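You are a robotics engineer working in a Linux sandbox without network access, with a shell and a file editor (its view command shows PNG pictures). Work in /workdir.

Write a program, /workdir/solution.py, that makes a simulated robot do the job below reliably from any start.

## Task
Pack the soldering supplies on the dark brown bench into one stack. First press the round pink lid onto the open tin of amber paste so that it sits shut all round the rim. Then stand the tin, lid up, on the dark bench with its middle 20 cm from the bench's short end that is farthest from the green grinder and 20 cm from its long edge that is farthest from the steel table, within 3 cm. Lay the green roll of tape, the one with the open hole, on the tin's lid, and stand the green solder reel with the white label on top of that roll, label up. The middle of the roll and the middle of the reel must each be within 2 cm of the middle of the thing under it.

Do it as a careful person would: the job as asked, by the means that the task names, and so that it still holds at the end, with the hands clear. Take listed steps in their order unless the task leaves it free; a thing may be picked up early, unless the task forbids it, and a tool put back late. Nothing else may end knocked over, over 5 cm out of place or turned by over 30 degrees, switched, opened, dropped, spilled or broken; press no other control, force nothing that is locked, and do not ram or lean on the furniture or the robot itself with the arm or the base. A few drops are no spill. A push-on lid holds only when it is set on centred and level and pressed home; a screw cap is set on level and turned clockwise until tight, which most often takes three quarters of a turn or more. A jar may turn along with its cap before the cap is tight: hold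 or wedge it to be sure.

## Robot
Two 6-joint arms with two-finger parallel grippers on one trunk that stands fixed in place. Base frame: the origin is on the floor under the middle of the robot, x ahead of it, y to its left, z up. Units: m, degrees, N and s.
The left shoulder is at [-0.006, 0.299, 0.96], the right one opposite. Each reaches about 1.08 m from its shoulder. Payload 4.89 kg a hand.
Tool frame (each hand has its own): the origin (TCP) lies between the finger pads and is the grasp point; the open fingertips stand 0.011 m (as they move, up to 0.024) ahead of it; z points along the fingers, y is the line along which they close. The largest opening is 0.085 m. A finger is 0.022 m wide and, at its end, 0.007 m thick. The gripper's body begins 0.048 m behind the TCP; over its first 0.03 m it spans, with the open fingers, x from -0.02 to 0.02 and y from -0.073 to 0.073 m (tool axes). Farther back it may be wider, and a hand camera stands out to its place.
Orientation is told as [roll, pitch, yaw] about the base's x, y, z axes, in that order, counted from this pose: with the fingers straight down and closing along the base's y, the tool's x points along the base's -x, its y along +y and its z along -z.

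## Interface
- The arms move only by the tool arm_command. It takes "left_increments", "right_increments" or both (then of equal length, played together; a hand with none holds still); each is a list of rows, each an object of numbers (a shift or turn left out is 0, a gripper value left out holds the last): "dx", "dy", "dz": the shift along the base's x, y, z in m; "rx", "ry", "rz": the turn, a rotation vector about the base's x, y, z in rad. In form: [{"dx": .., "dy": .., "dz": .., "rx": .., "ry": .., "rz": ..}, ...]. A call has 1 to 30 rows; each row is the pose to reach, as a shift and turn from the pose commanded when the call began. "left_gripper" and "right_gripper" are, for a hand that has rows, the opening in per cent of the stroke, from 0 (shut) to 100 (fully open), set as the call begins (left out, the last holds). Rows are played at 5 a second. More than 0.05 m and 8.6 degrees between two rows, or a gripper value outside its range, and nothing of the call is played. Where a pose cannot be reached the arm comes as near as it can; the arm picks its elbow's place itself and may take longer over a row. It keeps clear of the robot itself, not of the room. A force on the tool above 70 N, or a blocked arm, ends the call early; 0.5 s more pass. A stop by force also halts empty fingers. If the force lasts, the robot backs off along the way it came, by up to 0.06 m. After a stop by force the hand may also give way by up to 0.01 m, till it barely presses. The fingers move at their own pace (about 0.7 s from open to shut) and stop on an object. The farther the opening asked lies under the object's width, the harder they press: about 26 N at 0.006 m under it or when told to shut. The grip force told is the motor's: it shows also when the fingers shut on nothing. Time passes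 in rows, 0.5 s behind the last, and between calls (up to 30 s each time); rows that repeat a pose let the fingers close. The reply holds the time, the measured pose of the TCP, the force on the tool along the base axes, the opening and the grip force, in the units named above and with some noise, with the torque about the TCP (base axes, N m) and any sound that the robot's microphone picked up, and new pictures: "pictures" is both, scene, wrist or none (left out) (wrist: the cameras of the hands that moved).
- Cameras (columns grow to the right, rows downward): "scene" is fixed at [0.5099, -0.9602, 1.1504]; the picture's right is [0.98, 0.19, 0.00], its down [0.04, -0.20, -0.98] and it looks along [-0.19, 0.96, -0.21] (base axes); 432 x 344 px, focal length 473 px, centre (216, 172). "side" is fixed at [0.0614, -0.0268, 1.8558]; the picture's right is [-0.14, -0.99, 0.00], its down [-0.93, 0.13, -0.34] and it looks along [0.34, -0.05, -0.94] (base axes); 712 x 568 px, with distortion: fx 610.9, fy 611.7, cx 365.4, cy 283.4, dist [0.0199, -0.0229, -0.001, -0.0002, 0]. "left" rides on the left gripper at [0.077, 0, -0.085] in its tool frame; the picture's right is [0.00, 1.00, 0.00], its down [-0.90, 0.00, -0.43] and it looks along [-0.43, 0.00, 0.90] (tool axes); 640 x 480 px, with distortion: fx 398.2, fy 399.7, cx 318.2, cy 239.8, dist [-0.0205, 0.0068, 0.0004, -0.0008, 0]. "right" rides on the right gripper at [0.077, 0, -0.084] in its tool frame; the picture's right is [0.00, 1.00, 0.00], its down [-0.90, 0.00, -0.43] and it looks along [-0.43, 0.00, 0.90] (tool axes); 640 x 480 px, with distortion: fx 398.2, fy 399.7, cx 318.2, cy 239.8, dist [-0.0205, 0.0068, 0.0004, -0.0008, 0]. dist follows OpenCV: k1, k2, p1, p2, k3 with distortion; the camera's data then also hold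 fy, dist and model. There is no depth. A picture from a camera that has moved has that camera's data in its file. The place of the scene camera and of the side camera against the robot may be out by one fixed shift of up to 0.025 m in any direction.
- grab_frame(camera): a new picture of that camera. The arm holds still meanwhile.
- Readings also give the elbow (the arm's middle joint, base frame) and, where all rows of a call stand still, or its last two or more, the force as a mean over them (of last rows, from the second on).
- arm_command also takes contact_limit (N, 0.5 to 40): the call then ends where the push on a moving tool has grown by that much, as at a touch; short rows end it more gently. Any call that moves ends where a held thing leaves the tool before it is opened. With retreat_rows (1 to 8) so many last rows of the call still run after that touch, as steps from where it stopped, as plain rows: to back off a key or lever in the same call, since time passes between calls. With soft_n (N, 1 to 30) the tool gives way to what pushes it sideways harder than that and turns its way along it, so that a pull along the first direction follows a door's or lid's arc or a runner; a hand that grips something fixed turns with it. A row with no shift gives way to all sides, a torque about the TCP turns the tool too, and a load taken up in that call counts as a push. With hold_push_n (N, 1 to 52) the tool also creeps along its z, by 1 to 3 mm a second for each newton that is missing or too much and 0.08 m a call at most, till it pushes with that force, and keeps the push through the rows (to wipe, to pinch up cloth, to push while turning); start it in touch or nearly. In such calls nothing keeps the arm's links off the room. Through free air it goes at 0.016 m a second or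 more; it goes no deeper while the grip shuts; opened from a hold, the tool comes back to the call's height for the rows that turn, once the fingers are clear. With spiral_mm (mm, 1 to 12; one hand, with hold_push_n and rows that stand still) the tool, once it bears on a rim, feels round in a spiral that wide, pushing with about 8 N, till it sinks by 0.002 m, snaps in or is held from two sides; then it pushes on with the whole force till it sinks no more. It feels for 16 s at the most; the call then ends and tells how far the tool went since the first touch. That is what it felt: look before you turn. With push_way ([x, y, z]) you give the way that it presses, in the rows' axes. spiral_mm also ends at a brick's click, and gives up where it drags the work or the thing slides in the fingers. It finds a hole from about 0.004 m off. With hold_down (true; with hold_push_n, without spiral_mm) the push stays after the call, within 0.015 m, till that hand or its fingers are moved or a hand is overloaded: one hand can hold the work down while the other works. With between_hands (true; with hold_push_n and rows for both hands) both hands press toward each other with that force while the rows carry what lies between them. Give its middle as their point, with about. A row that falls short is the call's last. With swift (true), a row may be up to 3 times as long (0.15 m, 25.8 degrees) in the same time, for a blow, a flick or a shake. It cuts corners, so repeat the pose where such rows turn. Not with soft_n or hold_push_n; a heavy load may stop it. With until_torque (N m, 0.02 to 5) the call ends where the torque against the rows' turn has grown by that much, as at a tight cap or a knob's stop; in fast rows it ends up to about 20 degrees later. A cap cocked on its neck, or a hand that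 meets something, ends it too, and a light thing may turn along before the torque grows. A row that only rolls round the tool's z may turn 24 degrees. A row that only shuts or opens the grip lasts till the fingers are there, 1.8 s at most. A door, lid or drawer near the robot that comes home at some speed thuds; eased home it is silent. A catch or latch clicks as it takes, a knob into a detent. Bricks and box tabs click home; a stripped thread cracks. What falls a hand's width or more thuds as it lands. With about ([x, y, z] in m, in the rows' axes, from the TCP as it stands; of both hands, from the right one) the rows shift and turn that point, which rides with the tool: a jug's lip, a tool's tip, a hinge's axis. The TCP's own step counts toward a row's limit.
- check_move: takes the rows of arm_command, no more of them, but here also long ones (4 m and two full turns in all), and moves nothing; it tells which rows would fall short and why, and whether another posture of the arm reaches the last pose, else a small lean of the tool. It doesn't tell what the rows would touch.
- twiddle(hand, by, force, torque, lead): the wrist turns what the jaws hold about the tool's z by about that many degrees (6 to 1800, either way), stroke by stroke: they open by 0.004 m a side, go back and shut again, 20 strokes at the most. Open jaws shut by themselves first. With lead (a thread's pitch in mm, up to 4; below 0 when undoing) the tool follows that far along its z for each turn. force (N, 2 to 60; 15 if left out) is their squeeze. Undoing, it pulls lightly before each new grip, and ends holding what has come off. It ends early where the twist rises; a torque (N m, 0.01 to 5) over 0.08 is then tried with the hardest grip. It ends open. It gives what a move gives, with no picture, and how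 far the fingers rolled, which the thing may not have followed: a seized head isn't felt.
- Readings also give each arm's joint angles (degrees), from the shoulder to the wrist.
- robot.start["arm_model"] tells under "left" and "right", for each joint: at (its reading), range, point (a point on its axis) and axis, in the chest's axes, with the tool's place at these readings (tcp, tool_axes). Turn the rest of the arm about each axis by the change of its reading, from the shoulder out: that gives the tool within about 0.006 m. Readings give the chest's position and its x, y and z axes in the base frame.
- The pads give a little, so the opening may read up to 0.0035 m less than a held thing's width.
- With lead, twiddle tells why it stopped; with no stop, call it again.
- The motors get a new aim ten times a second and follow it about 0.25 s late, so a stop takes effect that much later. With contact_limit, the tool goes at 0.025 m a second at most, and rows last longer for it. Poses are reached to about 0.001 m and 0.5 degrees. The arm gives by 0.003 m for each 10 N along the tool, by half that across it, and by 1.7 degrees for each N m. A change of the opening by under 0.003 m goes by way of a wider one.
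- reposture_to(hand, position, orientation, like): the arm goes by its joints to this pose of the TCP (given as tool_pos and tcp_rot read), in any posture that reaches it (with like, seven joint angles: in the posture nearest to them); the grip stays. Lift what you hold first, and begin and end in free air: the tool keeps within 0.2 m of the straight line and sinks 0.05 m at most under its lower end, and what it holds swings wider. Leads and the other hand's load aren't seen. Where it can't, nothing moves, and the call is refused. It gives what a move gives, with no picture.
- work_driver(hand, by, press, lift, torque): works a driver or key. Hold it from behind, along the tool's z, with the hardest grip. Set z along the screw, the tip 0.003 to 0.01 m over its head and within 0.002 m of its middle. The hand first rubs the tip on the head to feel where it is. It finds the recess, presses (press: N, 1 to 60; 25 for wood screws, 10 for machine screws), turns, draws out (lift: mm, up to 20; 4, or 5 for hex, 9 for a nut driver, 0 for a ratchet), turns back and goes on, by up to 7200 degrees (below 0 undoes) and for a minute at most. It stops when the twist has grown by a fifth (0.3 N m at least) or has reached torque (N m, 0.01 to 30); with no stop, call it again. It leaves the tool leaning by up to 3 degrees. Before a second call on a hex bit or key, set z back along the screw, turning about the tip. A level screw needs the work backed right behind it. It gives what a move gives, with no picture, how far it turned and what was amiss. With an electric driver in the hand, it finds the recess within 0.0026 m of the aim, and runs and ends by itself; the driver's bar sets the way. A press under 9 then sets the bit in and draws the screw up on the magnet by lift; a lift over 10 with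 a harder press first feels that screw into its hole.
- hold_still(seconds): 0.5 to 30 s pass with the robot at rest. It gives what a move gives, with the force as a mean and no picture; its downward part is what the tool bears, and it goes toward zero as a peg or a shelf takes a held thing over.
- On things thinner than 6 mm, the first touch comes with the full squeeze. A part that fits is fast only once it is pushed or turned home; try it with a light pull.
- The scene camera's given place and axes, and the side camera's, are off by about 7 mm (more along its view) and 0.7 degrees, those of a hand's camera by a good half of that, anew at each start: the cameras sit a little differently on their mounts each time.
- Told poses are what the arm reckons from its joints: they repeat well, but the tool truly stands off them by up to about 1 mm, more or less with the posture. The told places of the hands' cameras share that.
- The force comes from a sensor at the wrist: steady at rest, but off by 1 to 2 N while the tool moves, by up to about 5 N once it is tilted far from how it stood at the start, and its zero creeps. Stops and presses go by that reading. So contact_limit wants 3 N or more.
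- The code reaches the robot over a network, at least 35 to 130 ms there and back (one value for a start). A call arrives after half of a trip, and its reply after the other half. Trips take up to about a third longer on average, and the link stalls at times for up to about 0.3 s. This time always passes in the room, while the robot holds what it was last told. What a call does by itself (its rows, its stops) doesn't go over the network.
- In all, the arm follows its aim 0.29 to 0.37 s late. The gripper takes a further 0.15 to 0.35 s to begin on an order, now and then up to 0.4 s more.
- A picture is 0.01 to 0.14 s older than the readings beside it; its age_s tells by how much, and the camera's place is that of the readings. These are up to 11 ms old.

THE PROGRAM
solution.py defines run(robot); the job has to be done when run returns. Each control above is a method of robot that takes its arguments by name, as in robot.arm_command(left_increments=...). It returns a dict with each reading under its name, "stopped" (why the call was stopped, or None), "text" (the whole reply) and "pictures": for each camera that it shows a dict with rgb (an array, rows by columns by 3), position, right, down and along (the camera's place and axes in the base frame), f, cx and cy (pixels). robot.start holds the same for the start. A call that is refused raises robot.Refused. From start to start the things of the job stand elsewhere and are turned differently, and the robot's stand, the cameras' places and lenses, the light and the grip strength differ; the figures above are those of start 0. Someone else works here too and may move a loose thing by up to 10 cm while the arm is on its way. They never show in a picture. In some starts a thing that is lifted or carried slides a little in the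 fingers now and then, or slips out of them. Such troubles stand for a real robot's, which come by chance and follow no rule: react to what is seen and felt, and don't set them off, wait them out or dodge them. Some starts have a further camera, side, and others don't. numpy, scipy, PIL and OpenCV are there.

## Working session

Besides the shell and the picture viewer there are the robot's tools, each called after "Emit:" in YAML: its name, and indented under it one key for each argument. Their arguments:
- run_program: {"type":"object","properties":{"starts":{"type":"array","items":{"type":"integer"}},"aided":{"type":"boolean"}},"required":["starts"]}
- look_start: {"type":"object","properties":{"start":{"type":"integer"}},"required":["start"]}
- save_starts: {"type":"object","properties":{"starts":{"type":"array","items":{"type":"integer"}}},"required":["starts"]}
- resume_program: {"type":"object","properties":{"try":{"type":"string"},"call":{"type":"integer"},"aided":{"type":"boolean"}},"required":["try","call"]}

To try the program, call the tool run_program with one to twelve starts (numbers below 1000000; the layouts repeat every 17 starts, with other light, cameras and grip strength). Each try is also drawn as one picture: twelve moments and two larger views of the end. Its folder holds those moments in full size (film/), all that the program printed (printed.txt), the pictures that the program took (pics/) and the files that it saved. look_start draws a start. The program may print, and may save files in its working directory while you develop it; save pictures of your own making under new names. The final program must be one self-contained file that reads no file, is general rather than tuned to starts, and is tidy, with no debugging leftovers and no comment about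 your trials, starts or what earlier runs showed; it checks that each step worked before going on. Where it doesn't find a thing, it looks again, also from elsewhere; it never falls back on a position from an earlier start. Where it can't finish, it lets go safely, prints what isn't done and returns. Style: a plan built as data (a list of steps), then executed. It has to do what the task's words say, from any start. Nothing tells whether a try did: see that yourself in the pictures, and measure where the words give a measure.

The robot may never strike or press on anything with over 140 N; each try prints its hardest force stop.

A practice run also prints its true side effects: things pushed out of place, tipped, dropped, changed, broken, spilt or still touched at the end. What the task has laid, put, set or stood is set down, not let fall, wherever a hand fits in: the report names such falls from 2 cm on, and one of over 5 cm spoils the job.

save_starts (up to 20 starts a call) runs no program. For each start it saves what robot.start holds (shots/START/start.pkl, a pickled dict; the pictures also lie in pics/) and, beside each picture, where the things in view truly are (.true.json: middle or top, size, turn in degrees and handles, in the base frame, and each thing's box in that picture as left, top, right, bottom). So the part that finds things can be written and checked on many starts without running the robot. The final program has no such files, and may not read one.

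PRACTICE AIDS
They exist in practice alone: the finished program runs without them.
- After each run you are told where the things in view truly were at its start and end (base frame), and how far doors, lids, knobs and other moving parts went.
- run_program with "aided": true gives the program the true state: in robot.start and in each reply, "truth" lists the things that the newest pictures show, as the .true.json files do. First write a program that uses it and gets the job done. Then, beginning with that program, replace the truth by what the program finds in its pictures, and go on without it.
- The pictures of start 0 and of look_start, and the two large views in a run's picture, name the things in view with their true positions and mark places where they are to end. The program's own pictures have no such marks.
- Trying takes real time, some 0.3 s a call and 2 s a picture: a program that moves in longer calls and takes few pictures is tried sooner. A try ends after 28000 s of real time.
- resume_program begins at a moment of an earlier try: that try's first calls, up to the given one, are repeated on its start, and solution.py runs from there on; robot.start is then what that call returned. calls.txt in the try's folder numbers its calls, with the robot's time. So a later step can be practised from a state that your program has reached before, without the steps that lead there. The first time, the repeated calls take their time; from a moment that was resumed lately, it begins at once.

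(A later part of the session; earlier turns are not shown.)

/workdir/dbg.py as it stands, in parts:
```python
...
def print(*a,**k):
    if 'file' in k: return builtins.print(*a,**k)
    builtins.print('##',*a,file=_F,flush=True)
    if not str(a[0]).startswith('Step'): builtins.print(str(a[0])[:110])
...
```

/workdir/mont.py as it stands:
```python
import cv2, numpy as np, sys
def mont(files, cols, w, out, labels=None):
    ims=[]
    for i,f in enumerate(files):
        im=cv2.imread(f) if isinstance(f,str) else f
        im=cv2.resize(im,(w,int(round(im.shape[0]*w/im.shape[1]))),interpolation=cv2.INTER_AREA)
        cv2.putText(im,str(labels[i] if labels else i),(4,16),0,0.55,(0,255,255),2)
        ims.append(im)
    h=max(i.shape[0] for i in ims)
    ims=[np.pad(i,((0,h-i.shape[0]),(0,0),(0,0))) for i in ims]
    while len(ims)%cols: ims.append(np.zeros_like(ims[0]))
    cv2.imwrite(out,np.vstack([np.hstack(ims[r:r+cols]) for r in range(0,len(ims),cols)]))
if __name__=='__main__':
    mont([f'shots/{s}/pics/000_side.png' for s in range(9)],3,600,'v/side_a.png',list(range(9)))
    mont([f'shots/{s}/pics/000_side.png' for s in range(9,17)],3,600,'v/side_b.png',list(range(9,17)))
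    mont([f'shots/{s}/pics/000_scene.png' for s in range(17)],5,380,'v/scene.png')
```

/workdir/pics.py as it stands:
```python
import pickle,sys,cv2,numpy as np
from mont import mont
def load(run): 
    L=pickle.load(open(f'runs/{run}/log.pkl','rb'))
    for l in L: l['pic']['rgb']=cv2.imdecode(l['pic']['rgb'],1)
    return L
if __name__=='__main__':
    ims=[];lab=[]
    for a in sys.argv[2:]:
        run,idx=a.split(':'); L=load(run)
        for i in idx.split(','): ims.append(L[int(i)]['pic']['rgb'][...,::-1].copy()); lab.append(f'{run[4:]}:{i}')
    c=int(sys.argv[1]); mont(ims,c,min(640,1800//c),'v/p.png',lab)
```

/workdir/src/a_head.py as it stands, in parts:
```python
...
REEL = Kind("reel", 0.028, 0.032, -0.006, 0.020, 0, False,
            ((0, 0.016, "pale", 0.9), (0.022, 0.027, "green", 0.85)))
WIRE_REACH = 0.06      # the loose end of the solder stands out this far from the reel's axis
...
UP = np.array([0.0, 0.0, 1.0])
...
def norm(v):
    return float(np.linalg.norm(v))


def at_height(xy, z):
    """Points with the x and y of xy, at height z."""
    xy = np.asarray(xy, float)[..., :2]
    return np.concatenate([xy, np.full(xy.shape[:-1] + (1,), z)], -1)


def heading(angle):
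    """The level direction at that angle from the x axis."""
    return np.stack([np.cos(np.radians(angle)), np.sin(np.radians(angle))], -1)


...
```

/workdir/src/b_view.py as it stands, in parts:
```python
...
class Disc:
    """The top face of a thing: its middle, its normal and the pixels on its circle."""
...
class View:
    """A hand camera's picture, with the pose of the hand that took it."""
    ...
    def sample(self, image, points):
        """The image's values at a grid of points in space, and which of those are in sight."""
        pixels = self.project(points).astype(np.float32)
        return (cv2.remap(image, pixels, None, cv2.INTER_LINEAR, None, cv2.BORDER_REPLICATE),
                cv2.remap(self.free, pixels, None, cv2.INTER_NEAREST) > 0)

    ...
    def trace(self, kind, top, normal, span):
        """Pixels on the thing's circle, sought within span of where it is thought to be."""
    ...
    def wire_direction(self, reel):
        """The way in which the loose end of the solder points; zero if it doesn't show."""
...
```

```bash
cd /workdir && n=$(grep -n "## Step: stand the reel" runs/015_start32/trace.txt | head -1 | cut -d: -f1); sed -n "$n,+62p" runs/015_start32/trace.txt | cut -c1-240; for s in 28 30; do echo; grep -B12 "## Setback" runs/015_start$s/trace.txt | cut -c1-240; done
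```

```text
## Step: stand the reel on the tape
locate ['reel']
    t 179.0 6 {} [0.4154, 0.1315, 1.0098, -0.3, 25.0, -0.1] F [-0.4, 0.1, 1.2] w 0.0853 0.0  
  pic 31 right [0.415, 0.132, 1.01, -0.3, 25.0, -0.1]
   saw {'reel': ([384.3, 132.3, 873.8], 0, [-0.7, 0.3, 1.8])} bench 0.8392 1.1
locate ['tape']
    t 182.1 6 {} [0.4855, -0.0996, 1.0095, 0.3, 25.2, 0.1] F [-1.1, 1.0, 1.1] w 0.0853 0.1  
  pic 32 right [0.486, -0.1, 1.01, 0.3, 25.2, 0.1]
   saw {'tape': ([453.9, -99.1, 883.3], 0, [-0.1, -0.1, 0.3])} bench 0.8392 0.7
pick_up ['reel']
    t 185.0 4 {'right_gripper': 84.70588235294119} [0.4856, -0.0991, 1.0094, 0.0, 25.2, 0.1] F [-0.3, 0.9, 1.0] w 0.0725 0.2  
    t 188.2 13 {} [0.3841, 0.1318, 0.968, 0.6, -0.4, -84.9] F [-0.5, 0.6, 0.6] w 0.0725 0.1  
  pic 33 right [0.384, 0.132, 0.968, 0.6, -0.4, -84.9]
   saw {'reel': ([384.6, 132.9, 872.1], 0, [-0.4, 0.9, 0.1])} bench 0.8392 1.0
    t 190.7 4 {} [0.3851, 0.1335, 0.8956, 0.0, 0.1, -84.7] F [-0.7, 1.1, 0.8] w 0.0725 0.1  
straddle ['reel', 0.8661]
    t 192.6 6 {'contact_limit': 4.0} [0.3851, 0.1333, 0.8745, 0.0, 0.1, -84.8] F [-0.1, 0.8, 0.7] w 0.0725 0.2  
    t 195.1 9 {'contact_limit': 4.0} [0.3852, 0.1337, 0.8662, 0.0, 0.1, -84.8] F [-0.2, 0.3, 0.6] w 0.0725 0.0  
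  pic 34 right [0.385, 0.134, 0.866, 0.0, 0.1, -84.8]
   follow reel None
## Setback: the reel is not between the fingers
recover []
let_go []
    t 197.0 5 {} [0.3849, 0.1335, 0.8859, 0.0, 0.1, -84.8] F [-0.3, 0.8, 0.0] w 0.0725 0.1  
    t 198.3 3 {} [0.3851, 0.1336, 0.9659, -0.3, 0.2, -84.8] F [-0.9, 0.7, -0.2] w 0.0725 0.0  
    t 200.2 4 {'right_gripper': 99.99999999999999} [0.385, 0.1336, 0.966, -0.3, 0.1, -84.8] F [-0.6, 0.5, 0.1] w 0.0853 0.1  
## Step: stand the reel on the tape
locate ['reel']
    t 203.7 13 {} [0.4162, 0.1326, 1.0102, -0.1, 24.9, 0.0] F [-0.9, 0.5, 0.9] w 0.0853 0.0  
  pic 35 right [0.416, 0.133, 1.01, -0.1, 24.9, 0.0]
   saw {'reel': ([427.7, 63.3, 874.0], 0, [-1.0, 0.3, 2.0])} bench 0.8392 0.8
locate ['tape']
    t 206.5 6 {} [0.4853, -0.0991, 1.009, 0.1, 25.0, -0.1] F [-1.1, 0.8, 1.2] w 0.0853 0.2  
  pic 36 right [0.485, -0.099, 1.009, 0.1, 25.0, -0.1]
   saw {'tape': ([453.8, -98.9, 883.2], 0, [-0.2, 0.1, 0.2]), 'reel': ([428.5, 61.1, 873.5], 0, [-0.2, -1.9, 1.5])} bench 0.8392 0.7
pick_up ['reel']
    t 209.3 4 {'right_gripper': 84.70588235294119} [0.4855, -0.099, 1.0088, -0.1, 25.0, -0.1] F [-0.6, 0.6, 0.9] w 0.0725 0.1  
    t 210.7 4 {} [0.4285, 0.0614, 0.9671, -0.2, 0.6, 0.0] F [0.3, 0.5, 0.5] w 0.0725 0.0  
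  pic 37 right [0.428, 0.061, 0.967, -0.2, 0.6, 0.0]
   saw {'tape': ([453.1, -98.6, 883.9], 0, [-0.9, 0.4, 0.9]), 'reel': ([427.3, 62.8, 872.7], 0, [-1.4, -0.2, 0.7])} bench 0.8392 0.7
    t 213.0 4 {} [0.4275, 0.0623, 0.8973, 0.2, -0.3, 0.0] F [0.0, 0.6, 1.2] w 0.0725 0.1  
straddle ['reel', 0.8667]
    t 214.6 6 {'contact_limit': 4.0} [0.4274, 0.0625, 0.8849, 0.3, -0.3, 0.0] F [0.1, 0.4, 2.1] w 0.0725 0.5 stopped in row 5 (right hand): the force on the tool changed 
## Setback: the fingers met something on the way down to the reel
recover []
let_go []
    t 216.3 5 {} [0.4271, 0.0625, 0.9043, 0.2, -0.3, 0.0] F [-0.7, 0.7, 0.7] w 0.0725 0.2  
    t 217.6 3 {} [0.4274, 0.0626, 0.9849, 0.2, -0.4, 0.0] F [-0.5, 1.1, 0.3] w 0.0725 0.0  
    t 219.4 4 {'right_gripper': 99.99999999999999} [0.4274, 0.0626, 0.985, 0.2, -0.4, 0.0] F [-0.2, 0.8, 0.4] w 0.0853 0.1  
## Step: stand the reel on the tape
locate ['reel']
    t 221.2 4 {} [0.458, 0.0627, 1.0098, 0.1, 24.7, 0.0] F [-0.4, 1.0, 1.1] w 0.0853 0.0  
  pic 38 right [0.458, 0.063, 1.01, 0.1, 24.7, 0.0]
   saw {'tape': ([453.5, -99.5, 883.3], 0, [-0.5, -0.5, 0.3]), 'reel': ([428.0, 62.7, 873.1], 0, [-0.8, -0.3, 1.1])} bench 0.8392 1.1
locate ['tape']
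    t 223.8 4 {} [0.4859, -0.0996, 1.0092, 0.1, 25.2, -0.1] F [-0.2, 1.0, 1.4] w 0.0853 0.1  
  pic 39 right [0.486, -0.1, 1.009, 0.1, 25.2, -0.1]
   saw {'tape': ([454.1, -98.9, 883.2], 0, [0.1, 0.1, 0.2]), 'reel': ([428.8, 61.1, 873.7], 0, [0.1, -1.9, 1.7])} bench 0.8392 0.9
pick_up ['reel']
    t 227.0 4 {'right_gripper': 84.70588235294119} [0.486, -0.0993, 1.0091, -0.1, 25.2, -0.1] F [-0.8, 0.7, 1.4] w 0.0725 0.1  
    t 228.5 4 {} [0.4286, 0.0609, 0.9683, -0.2, 0.2, 0.1] F [-0.7, 0.6, 1.0] w 0.0725 0.0  
  pic 40 right [0.429, 0.061, 0.968, -0.2, 0.2, 0.1]
   saw {'tape': ([453.1, -98.5, 884.3], 0, [-0.9, 0.5, 1.3]), 'reel': ([427.3, 62.9, 872.8], 0, [-1.4, -0.1, 0.8])} bench 0.8392 1.1

locate ['shut tin']
    t 135.6 4 {} [0.4319, -0.199, 1.01, -0.1, 25.2, -0.4] F [-0.2, -0.3, -0.9] w 0.0852 0.2  
  pic 26 right [0.432, -0.199, 1.01, -0.1, 25.2, -0.4]
   saw {'shut tin': ([400.8, -198.3, 865.5], 0, [-0.2, 0.7, 1.5])} bench 0.8394 1.1
pick_up ['tape']
    t 138.9 4 {'right_gripper': 91.76470588235293} [0.432, -0.1984, 1.01, -0.1, 25.1, -0.4] F [0.2, -0.3, -2.0] w 0.0785 0.0  
    t 140.7 5 {} [0.2392, -0.1667, 0.9619, -0.2, 0.1, 0.0] F [0.9, 0.3, -0.1] w 0.0785 0.1  
  pic 27 right [0.239, -0.167, 0.962, -0.2, 0.1, 0.0]
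   saw {'tape': ([239.5, -166.7, 859.0], 0, [-0.5, 0.3, -0.0]), 'shut tin': ([397.9, -198.6, 864.4], 0, [-3.1, 0.4, 0.4])} bench 0.8394 0.9
    t 143.1 4 {} [0.2399, -0.1664, 0.8928, 0.2, 0.1, 0.0] F [0.4, 0.2, -0.1] w 0.0785 0.3  
straddle ['tape', 0.862]
    t 145.2 6 {'contact_limit': 4.0} [0.2396, -0.1664, 0.8708, 0.1, 0.1, 0.0] F [-0.4, 0.2, -0.7] w 0.0785 0.0 stopped in row 6 (right hand): the force on the tool changed 
## Setback: the fingers met something on the way down to the tape

locate ['shut tin']
    t 148.7 3 {} [0.4842, -0.0988, 1.011, -0.1, 24.9, 0.2] F [0.1, -0.3, 1.1] w 0.0851 0.1  
  pic 26 right [0.484, -0.099, 1.011, -0.1, 24.9, 0.2]
   saw {'tape': ([544.9, -175.6, 859.0], 0, [0.9, -0.6, 0.0]), 'shut tin': ([452.0, -98.3, 866.0], 0, [-0.0, -0.3, 2.0])} bench 0.8406 0.9
pick_up ['tape']
    t 152.0 4 {'right_gripper': 91.76470588235293} [0.4844, -0.0989, 1.0111, 0.0, 25.0, 0.2] F [0.5, 0.0, 1.1] w 0.0785 0.2  
    t 153.6 4 {} [0.5447, -0.1758, 0.9624, 0.2, 0.3, -0.1] F [0.2, 0.7, 0.4] w 0.0785 0.0  
  pic 27 right [0.545, -0.176, 0.962, 0.2, 0.3, -0.1]
   saw {'tape': ([544.0, -175.1, 859.8], 0, [0.0, -0.1, 0.8]), 'shut tin': ([451.6, -99.2, 865.7], 0, [-0.4, -1.2, 1.7])} bench 0.8406 1.2
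    t 156.5 4 {} [0.5445, -0.175, 0.8926, -0.4, -0.2, -0.1] F [0.1, 0.6, 0.5] w 0.0785 0.1  
straddle ['tape', 0.8628]
    t 158.7 6 {'contact_limit': 4.0} [0.5441, -0.1749, 0.8721, -0.5, -0.2, -0.1] F [-0.2, 0.5, 1.9] w 0.0785 0.4 stopped in row 6 (right hand): the force on the tool changed 
## Setback: the fingers met something on the way down to the tape
```

```bash
cd /workdir && python pics.py 3 015_start32:33,34,35,37 015_start28:27 015_start30:27; grep -h "stopped in row" runs/015_start32/trace.txt | cut -c1-200 | tail -10; grep -n -i "force on the tool changed" -m3 runs/015_start28/*.txt | cut -c1-400; ls runs/015_start28; grep -c . runs/015_start28/calls.txt; tail -3 runs/015_start28/calls.txt | cut -c1-300
```

```text
    t 164.8 30 {'contact_limit': 4.0} [0.4539, -0.0987, 0.8859, 0.2, 0.0, -120.4] F [0.1, 0.9, 0.9] w 0.0609 27.7 stopped in row 9 (right hand): the force on the tool changed 
    t 214.6 6 {'contact_limit': 4.0} [0.4274, 0.0625, 0.8849, 0.3, -0.3, 0.0] F [0.1, 0.4, 2.1] w 0.0725 0.5 stopped in row 5 (right hand): the force on the tool changed 
    t 232.8 6 {'contact_limit': 4.0} [0.4279, 0.0635, 0.8846, 0.3, 0.1, 0.1] F [0.0, -0.5, 2.8] w 0.0725 0.0 stopped in row 6 (right hand): the force on the tool changed 
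    t 250.8 6 {'contact_limit': 4.0} [0.4276, 0.0629, 0.885, 0.3, 0.3, 0.2] F [-0.4, -0.5, 2.3] w 0.0725 0.1 stopped in row 6 (right hand): the force on the tool changed 
    t 268.5 6 {'contact_limit': 4.0} [0.4272, 0.063, 0.8847, 0.3, -0.2, -0.3] F [-0.6, -0.6, 2.3] w 0.0725 0.0 stopped in row 5 (right hand): the force on the tool changed 
    t 286.9 6 {'contact_limit': 4.0} [0.4272, 0.0626, 0.8849, 0.2, -0.3, 0.0] F [0.1, 0.5, 2.4] w 0.0725 0.0 stopped in row 6 (right hand): the force on the tool changed 
    t 305.1 6 {'contact_limit': 4.0} [0.4271, 0.0635, 0.8846, 0.3, 0.0, 0.1] F [-0.3, -0.4, 2.5] w 0.0725 0.0 stopped in row 5 (right hand): the force on the tool changed 
    t 323.8 6 {'contact_limit': 4.0} [0.427, 0.0626, 0.8848, 0.3, -0.2, -0.1] F [0.5, -0.1, 1.3] w 0.0725 0.1 stopped in row 6 (right hand): the force on the tool changed 
    t 341.6 6 {'contact_limit': 4.0} [0.4279, 0.063, 0.8848, 0.2, 0.1, 0.0] F [0.2, -0.1, 2.7] w 0.0725 0.0 stopped in row 6 (right hand): the force on the tool changed 
    t 359.1 6 {'contact_limit': 4.0} [0.4271, 0.0632, 0.8847, 0.4, -0.3, -0.1] F [0.3, -0.3, 2.9] w 0.0725 0.1 stopped in row 6 (right hand): the force on the tool changed 
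runs/015_start28/trace.txt:126:    t 121.9 30 {'contact_limit': 4.0} [0.4007, -0.1977, 0.8623, -0.1, -0.5, -80.3] F [0.6, 0.4, 0.3] w 0.0787 32.1 stopped in row 9 (right hand): the force on the tool changed 
runs/015_start28/trace.txt:151:    t 145.2 6 {'contact_limit': 4.0} [0.2396, -0.1664, 0.8708, 0.1, 0.1, 0.0] F [-0.4, 0.2, -0.7] w 0.0785 0.0 stopped in row 6 (right hand): the force on the tool changed 
runs/015_start28/trace.txt:195:    t 184.5 30 {'contact_limit': 4.0} [0.4014, -0.1967, 0.886, 0.2, -0.2, -119.9] F [0.4, 0.1, 0.6] w 0.0617 32.5 stopped in row 9 (right hand): the force on the tool changed 
calls.txt
film
film.png
heights_015.png
heights_016.png
heights_022.png
heights_023.png
heights_032.png
heights_033.png
heights_039.png
heights_040.png
log.pkl
pics
printed.txt
solution.py
trace.txt
207
205 240.9 s arm_command
206 240.9 s grab_frame
207 244.6 s arm_command
```

View /workdir/v/p.png

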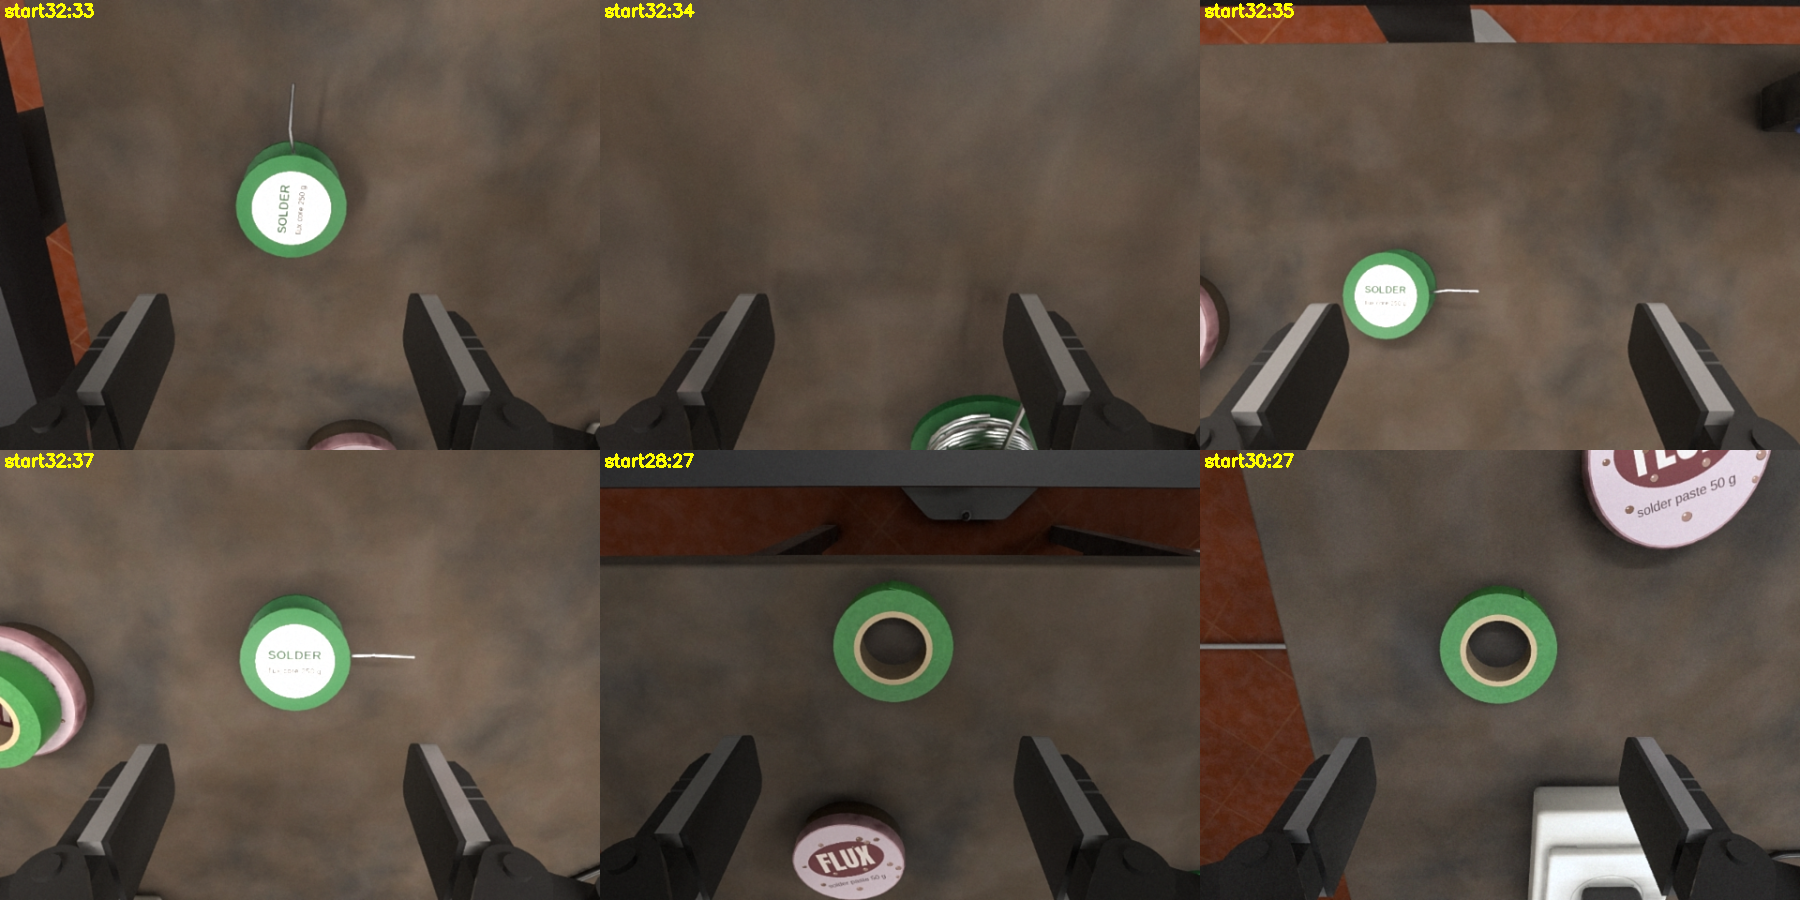

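```bash
cd /workdir && for s in 28 30; do grep -A26 "## Setback" runs/015_start$s/trace.txt | tail -11| cut -c1-200; echo; done; cat > t9.py <<'E'
import sys,time,pics,re,numpy as np
exec(open('src/a_head.py').read()+open('src/b_view.py').read())
for run in sys.argv[1:]:
    L=pics.load(run); T=open(f'runs/{run}/trace.txt').read().split('\n'); out=[]
    for i,t in enumerate(T):
        if t.startswith('  pic'): n=int(t.split()[1])
        m=re.search(r"'reel': \(\[(.*?)\]",t)
        if t.startswith('   saw') and m and n<40:
            l=L[n]; v=View(l['pic'],l['pose'],l['opening'],l['z'],l['mount']); top=np.array(eval(m[1]))/1000
            u=v.wire_direction(Disc(top,UP)); y=l['truth']['solder reel']['yaw']
            slant=norm((v.pos-top)[:2])/(v.pos[2]-top[2])
            out.append(f"{n}:{round((np.degrees(np.arctan2(u[1],u[0]))-y+180)%360-180) if u.any() else '-'}(d{norm(v.pos-top):.2f},s{slant:.1f})")
    print(run,' '.join(out))
E
python t9.py $(ls runs | grep 015_)
```

```text
    t 157.9 4 {'right_gripper': 91.76470588235293} [0.4318, -0.1992, 1.0099, -0.1, 24.9, -0.1] F [-0.1, -0.3, -1.9] w 0.0785 0.1  
    t 159.6 5 {} [0.2444, -0.2432, 0.9626, 0.0, 0.2, -0.1] F [0.5, 0.8, -0.3] w 0.0785 0.1  
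  pic 30 right [0.244, -0.243, 0.963, 0.0, 0.2, -0.1]
   saw {'tape': ([244.4, -243.3, 859.1], 0, [-0.6, 0.7, 0.1]), 'shut tin': ([398.3, -199.4, 864.5], 0, [-2.7, -0.4, 0.5])} bench 0.8394 0.8
    t 162.0 4 {} [0.2439, -0.243, 0.8927, 0.0, -0.1, -0.1] F [-0.2, -0.3, -0.2] w 0.0785 0.0  
straddle ['tape', 0.8621]
    t 163.9 6 {'contact_limit': 4.0} [0.2439, -0.2432, 0.8701, 0.0, -0.1, -0.1] F [0.1, -0.1, 0.2] w 0.0785 0.1  
    t 166.4 9 {'contact_limit': 4.0} [0.2437, -0.243, 0.862, 0.0, -0.1, -0.1] F [-0.6, -0.1, -0.1] w 0.0785 0.1  
  pic 31 right [0.244, -0.243, 0.862, 0.0, -0.1, -0.1]
   follow tape (120, 0.1, [0.2, 0.3, 0.4])
    t 168.6 4 {'right_gripper': 62.35294117647058} [0.2437, -0.243, 0.8621, 0.0, -0.1, -0.1] F [-0.4, 0.5, -0.2] w 0.0617 31.6  

    t 171.7 4 {'right_gripper': 91.76470588235293} [0.4846, -0.0988, 1.011, 0.2, 25.0, 0.1] F [0.0, 0.4, 1.0] w 0.0785 0.0  
    t 173.3 4 {} [0.5845, -0.2114, 0.9636, 0.0, 0.4, -0.1] F [-0.8, 0.0, 0.3] w 0.0785 0.0  
  pic 30 right [0.584, -0.211, 0.964, 0.0, 0.4, -0.1]
   saw {'tape': ([583.9, -211.1, 860.1], 0, [-0.1, -0.1, 1.1])} bench 0.8406 1.0
    t 176.0 4 {} [0.5845, -0.2118, 0.8928, -0.1, -0.3, 0.0] F [0.0, -0.3, -0.1] w 0.0785 0.1  
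    t 177.0 1 {} [0.5834, -0.2108, 0.8927, -0.1, -0.4, 0.0] F [-0.3, 0.1, 0.4] w 0.0785 0.0  
straddle ['tape', 0.8631]
    t 179.0 6 {'contact_limit': 4.0} [0.5831, -0.2108, 0.871, -0.1, -0.3, 0.0] F [0.2, 0.9, 0.0] w 0.0785 0.1  
    t 181.4 8 {'contact_limit': 4.0} [0.5837, -0.2107, 0.8635, -0.1, -0.4, 0.0] F [-0.2, 0.4, 0.9] w 0.0785 0.0  
  pic 31 right [0.584, -0.211, 0.864, -0.1, -0.4, 0.0]
   follow tape (120, 0.1, [-0.0, -0.2, -0.1])

015_start24 0:6(d0.53,s0.3) 3:-(d0.48,s0.5) 4:10(d0.28,s0.6) 11:5(d0.26,s0.5) 12:11(d0.28,s0.6) 13:0(d0.18,s0.5) 17:11(d0.28,s0.6) 18:7(d0.53,s0.3) 19:11(d0.28,s0.6) 24:9(d0.26,s0.4) 25:-(d0.32,s0.9) 26:9(d0.26,s0.4) 31:9(d0.26,s0.4) 32:5(d0.24,s0.0) 33:9(d0.26,s0.4) 34:3(d0.18,s0.4) 38:5(d0.20,s0.0)
015_start25 0:-(d0.56,s0.4) 1:7(d0.49,s0.6) 2:5(d0.43,s0.3) 3:2(d0.45,s0.3) 11:-(d0.31,s0.7) 12:1(d0.31,s0.7) 13:-(d0.30,s1.4) 17:1(d0.31,s0.7) 18:3(d0.56,s0.4) 19:1(d0.31,s0.7) 20:-(d0.28,s1.1) 24:-(d0.34,s0.8) 26:-(d0.34,s0.8) 31:-(d0.33,s0.9) 32:4(d0.26,s0.0) 33:-(d0.34,s0.9) 34:0(d0.21,s0.4) 38:-(d0.21,s0.0)
015_start27 2:-(d0.45,s0.5) 3:3(d0.46,s0.4) 32:4(d0.24,s0.0) 34:3(d0.18,s0.4) 38:4(d0.19,s0.0)
015_start28 0:2(d0.59,s0.5) 1:7(d0.52,s0.7) 2:6(d0.42,s0.1) 3:2(d0.44,s0.2) 13:-(d0.29,s1.6) 18:3(d0.58,s0.5) 35:-(d0.24,s0.0) 37:2(d0.19,s0.4)
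015_start29 0:3(d0.63,s0.7) 2:7(d0.42,s0.2) 3:3(d0.43,s0.1) 18:4(d0.62,s0.7) 32:4(d0.25,s0.0) 34:4(d0.20,s0.4) 38:5(d0.21,s0.0)
015_start30 0:3(d0.63,s0.7) 1:-(d0.57,s0.9) 2:6(d0.42,s0.2) 3:3(d0.43,s0.2) 18:3(d0.62,s0.7) 35:4(d0.24,s0.0) 37:3(d0.19,s0.4)
015_start32 0:5(d0.60,s0.6) 1:-(d0.56,s0.9) 2:8(d0.42,s0.3) 3:4(d0.42,s0.0) 4:8(d0.27,s0.5) 11:0(d0.26,s0.4) 12:7(d0.27,s0.5) 13:-8(d0.23,s1.1) 17:7(d0.27,s0.5) 18:5(d0.59,s0.6) 19:7(d0.27,s0.5) 20:-(d0.19,s0.6) 31:4(d0.24,s0.0) 33:4(d0.19,s0.4) 35:2(d0.25,s0.4) 36:-(d0.29,s0.7) 37:-1(d0.19,s0.4) 38:4(d0.24,s0.0) 39:-(d0.29,s0.7)
015_start33 0:4(d0.63,s0.7) 1:-(d0.58,s0.9) 2:7(d0.42,s0.2) 3:4(d0.43,s0.1) 11:-1(d0.27,s0.4) 13:-9(d0.24,s1.1) 18:4(d0.61,s0.7) 25:6(d0.27,s0.4) 27:-(d0.20,s0.6) 32:4(d0.24,s0.0) 34:4(d0.19,s0.4) 38:5(d0.20,s0.0)
```

```bash
cd /workdir && python pics.py 3 015_start28:35 015_start25:38,33 && cat > t10.py <<'E'
import sys,time,pics,re,numpy as np
exec(open('src/a_head.py').read()+open('src/b_view.py').read())
def score(self,reel,z):
        angles = np.arange(360)
        radii = np.linspace(REEL.radius + 0.008, WIRE_REACH - 0.006, 12)
        points = reel.xy + heading(angles)[:, None] * radii[:, None]
        values, seen = self.sample(self.balanced, at_height(points, reel.top[2] - z))
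        bright = values[..., 2] * seen
        ridge = bright - np.maximum(np.roll(bright, 6, 0), np.roll(bright, -6, 0))
        score = np.percentile(ndimage.maximum_filter1d(ridge, 7, 0, mode="wrap"), 25, axis=1)
        score = ndimage.uniform_filter1d(score, 5, mode="wrap")
        a=score.argmax(); o=np.roll(score,-a)[20:-20].max()
        return a,score.max(),o
for run in sys.argv[1:]:
    L=pics.load(run); T=open(f'runs/{run}/trace.txt').read().split('\n'); out=[]
    for i,t in enumerate(T):
        if t.startswith('  pic'): n=int(t.split()[1])
        m=re.search(r"'reel': \(\[(.*?)\]",t)
        if t.startswith('   saw') and m and 23<n<40:
            l=L[n]; v=View(l['pic'],l['pose'],l['opening'],l['z'],l['mount']); top=np.array(eval(m[1]))/1000
            y=l['truth']['solder reel']['yaw']; r=[score(v,Disc(top,UP),z) for z in (0.0107,0.003)]
            out.append(f"{n}:"+'|'.join(f"{round((a-y+180)%360-180)},{s:.2f},{o:.2f}" for a,s,o in r))
    print(run,' '.join(out))
E
python t10.py $(ls runs | grep 015_)
```

```text
015_start24 24:9,1.53,0.02|5,1.74,0.02 25:176,0.05,0.01|-178,0.06,0.02 26:9,1.41,0.02|5,1.84,0.03 31:9,1.40,0.02|5,1.76,0.02 32:5,0.54,0.01|5,0.55,0.01 33:9,1.37,0.02|5,1.47,0.02 34:3,0.99,0.01|4,1.01,0.01 38:5,1.00,0.02|5,0.97,0.02
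015_start25 24:-79,0.03,0.02|89,0.03,0.00 26:86,0.05,0.04|95,0.05,0.00 31:-80,0.04,0.02|91,0.04,0.01 32:4,0.34,0.02|4,0.34,0.02 33:84,0.02,0.01|91,0.04,0.01 34:0,1.25,0.02|4,1.23,0.01 38:6,0.08,0.02|6,0.10,0.02
015_start27 32:4,0.49,0.01|4,0.46,0.02 34:3,1.68,0.02|4,1.68,0.02 38:4,1.11,0.02|4,1.09,0.03
015_start28 35:4,0.16,0.02|4,0.16,0.02 37:2,2.04,0.02|4,2.11,0.02
015_start29 32:4,0.87,0.02|5,0.84,0.02 34:4,0.73,0.02|4,0.82,0.02 38:5,1.05,0.02|5,1.14,0.02
015_start30 35:4,0.64,0.03|5,0.68,0.03 37:3,1.45,0.02|4,1.46,0.03
015_start32 31:4,0.63,0.02|4,0.62,0.02 33:4,0.56,0.04|4,0.53,0.03 35:2,1.47,0.05|4,1.65,0.04 36:-27,0.02,0.01|-146,0.01,0.01 37:-1,1.73,0.01|4,1.67,0.02 38:4,0.76,0.02|5,0.80,0.02 39:-141,0.02,0.01|-145,0.02,0.01
015_start33 25:6,0.94,0.02|5,0.97,0.02 27:-51,0.02,0.02|-57,0.03,0.01 32:4,0.46,0.02|4,0.51,0.02 34:4,1.03,0.03|4,0.97,0.03 38:5,0.90,0.02|4,0.88,0.02
```

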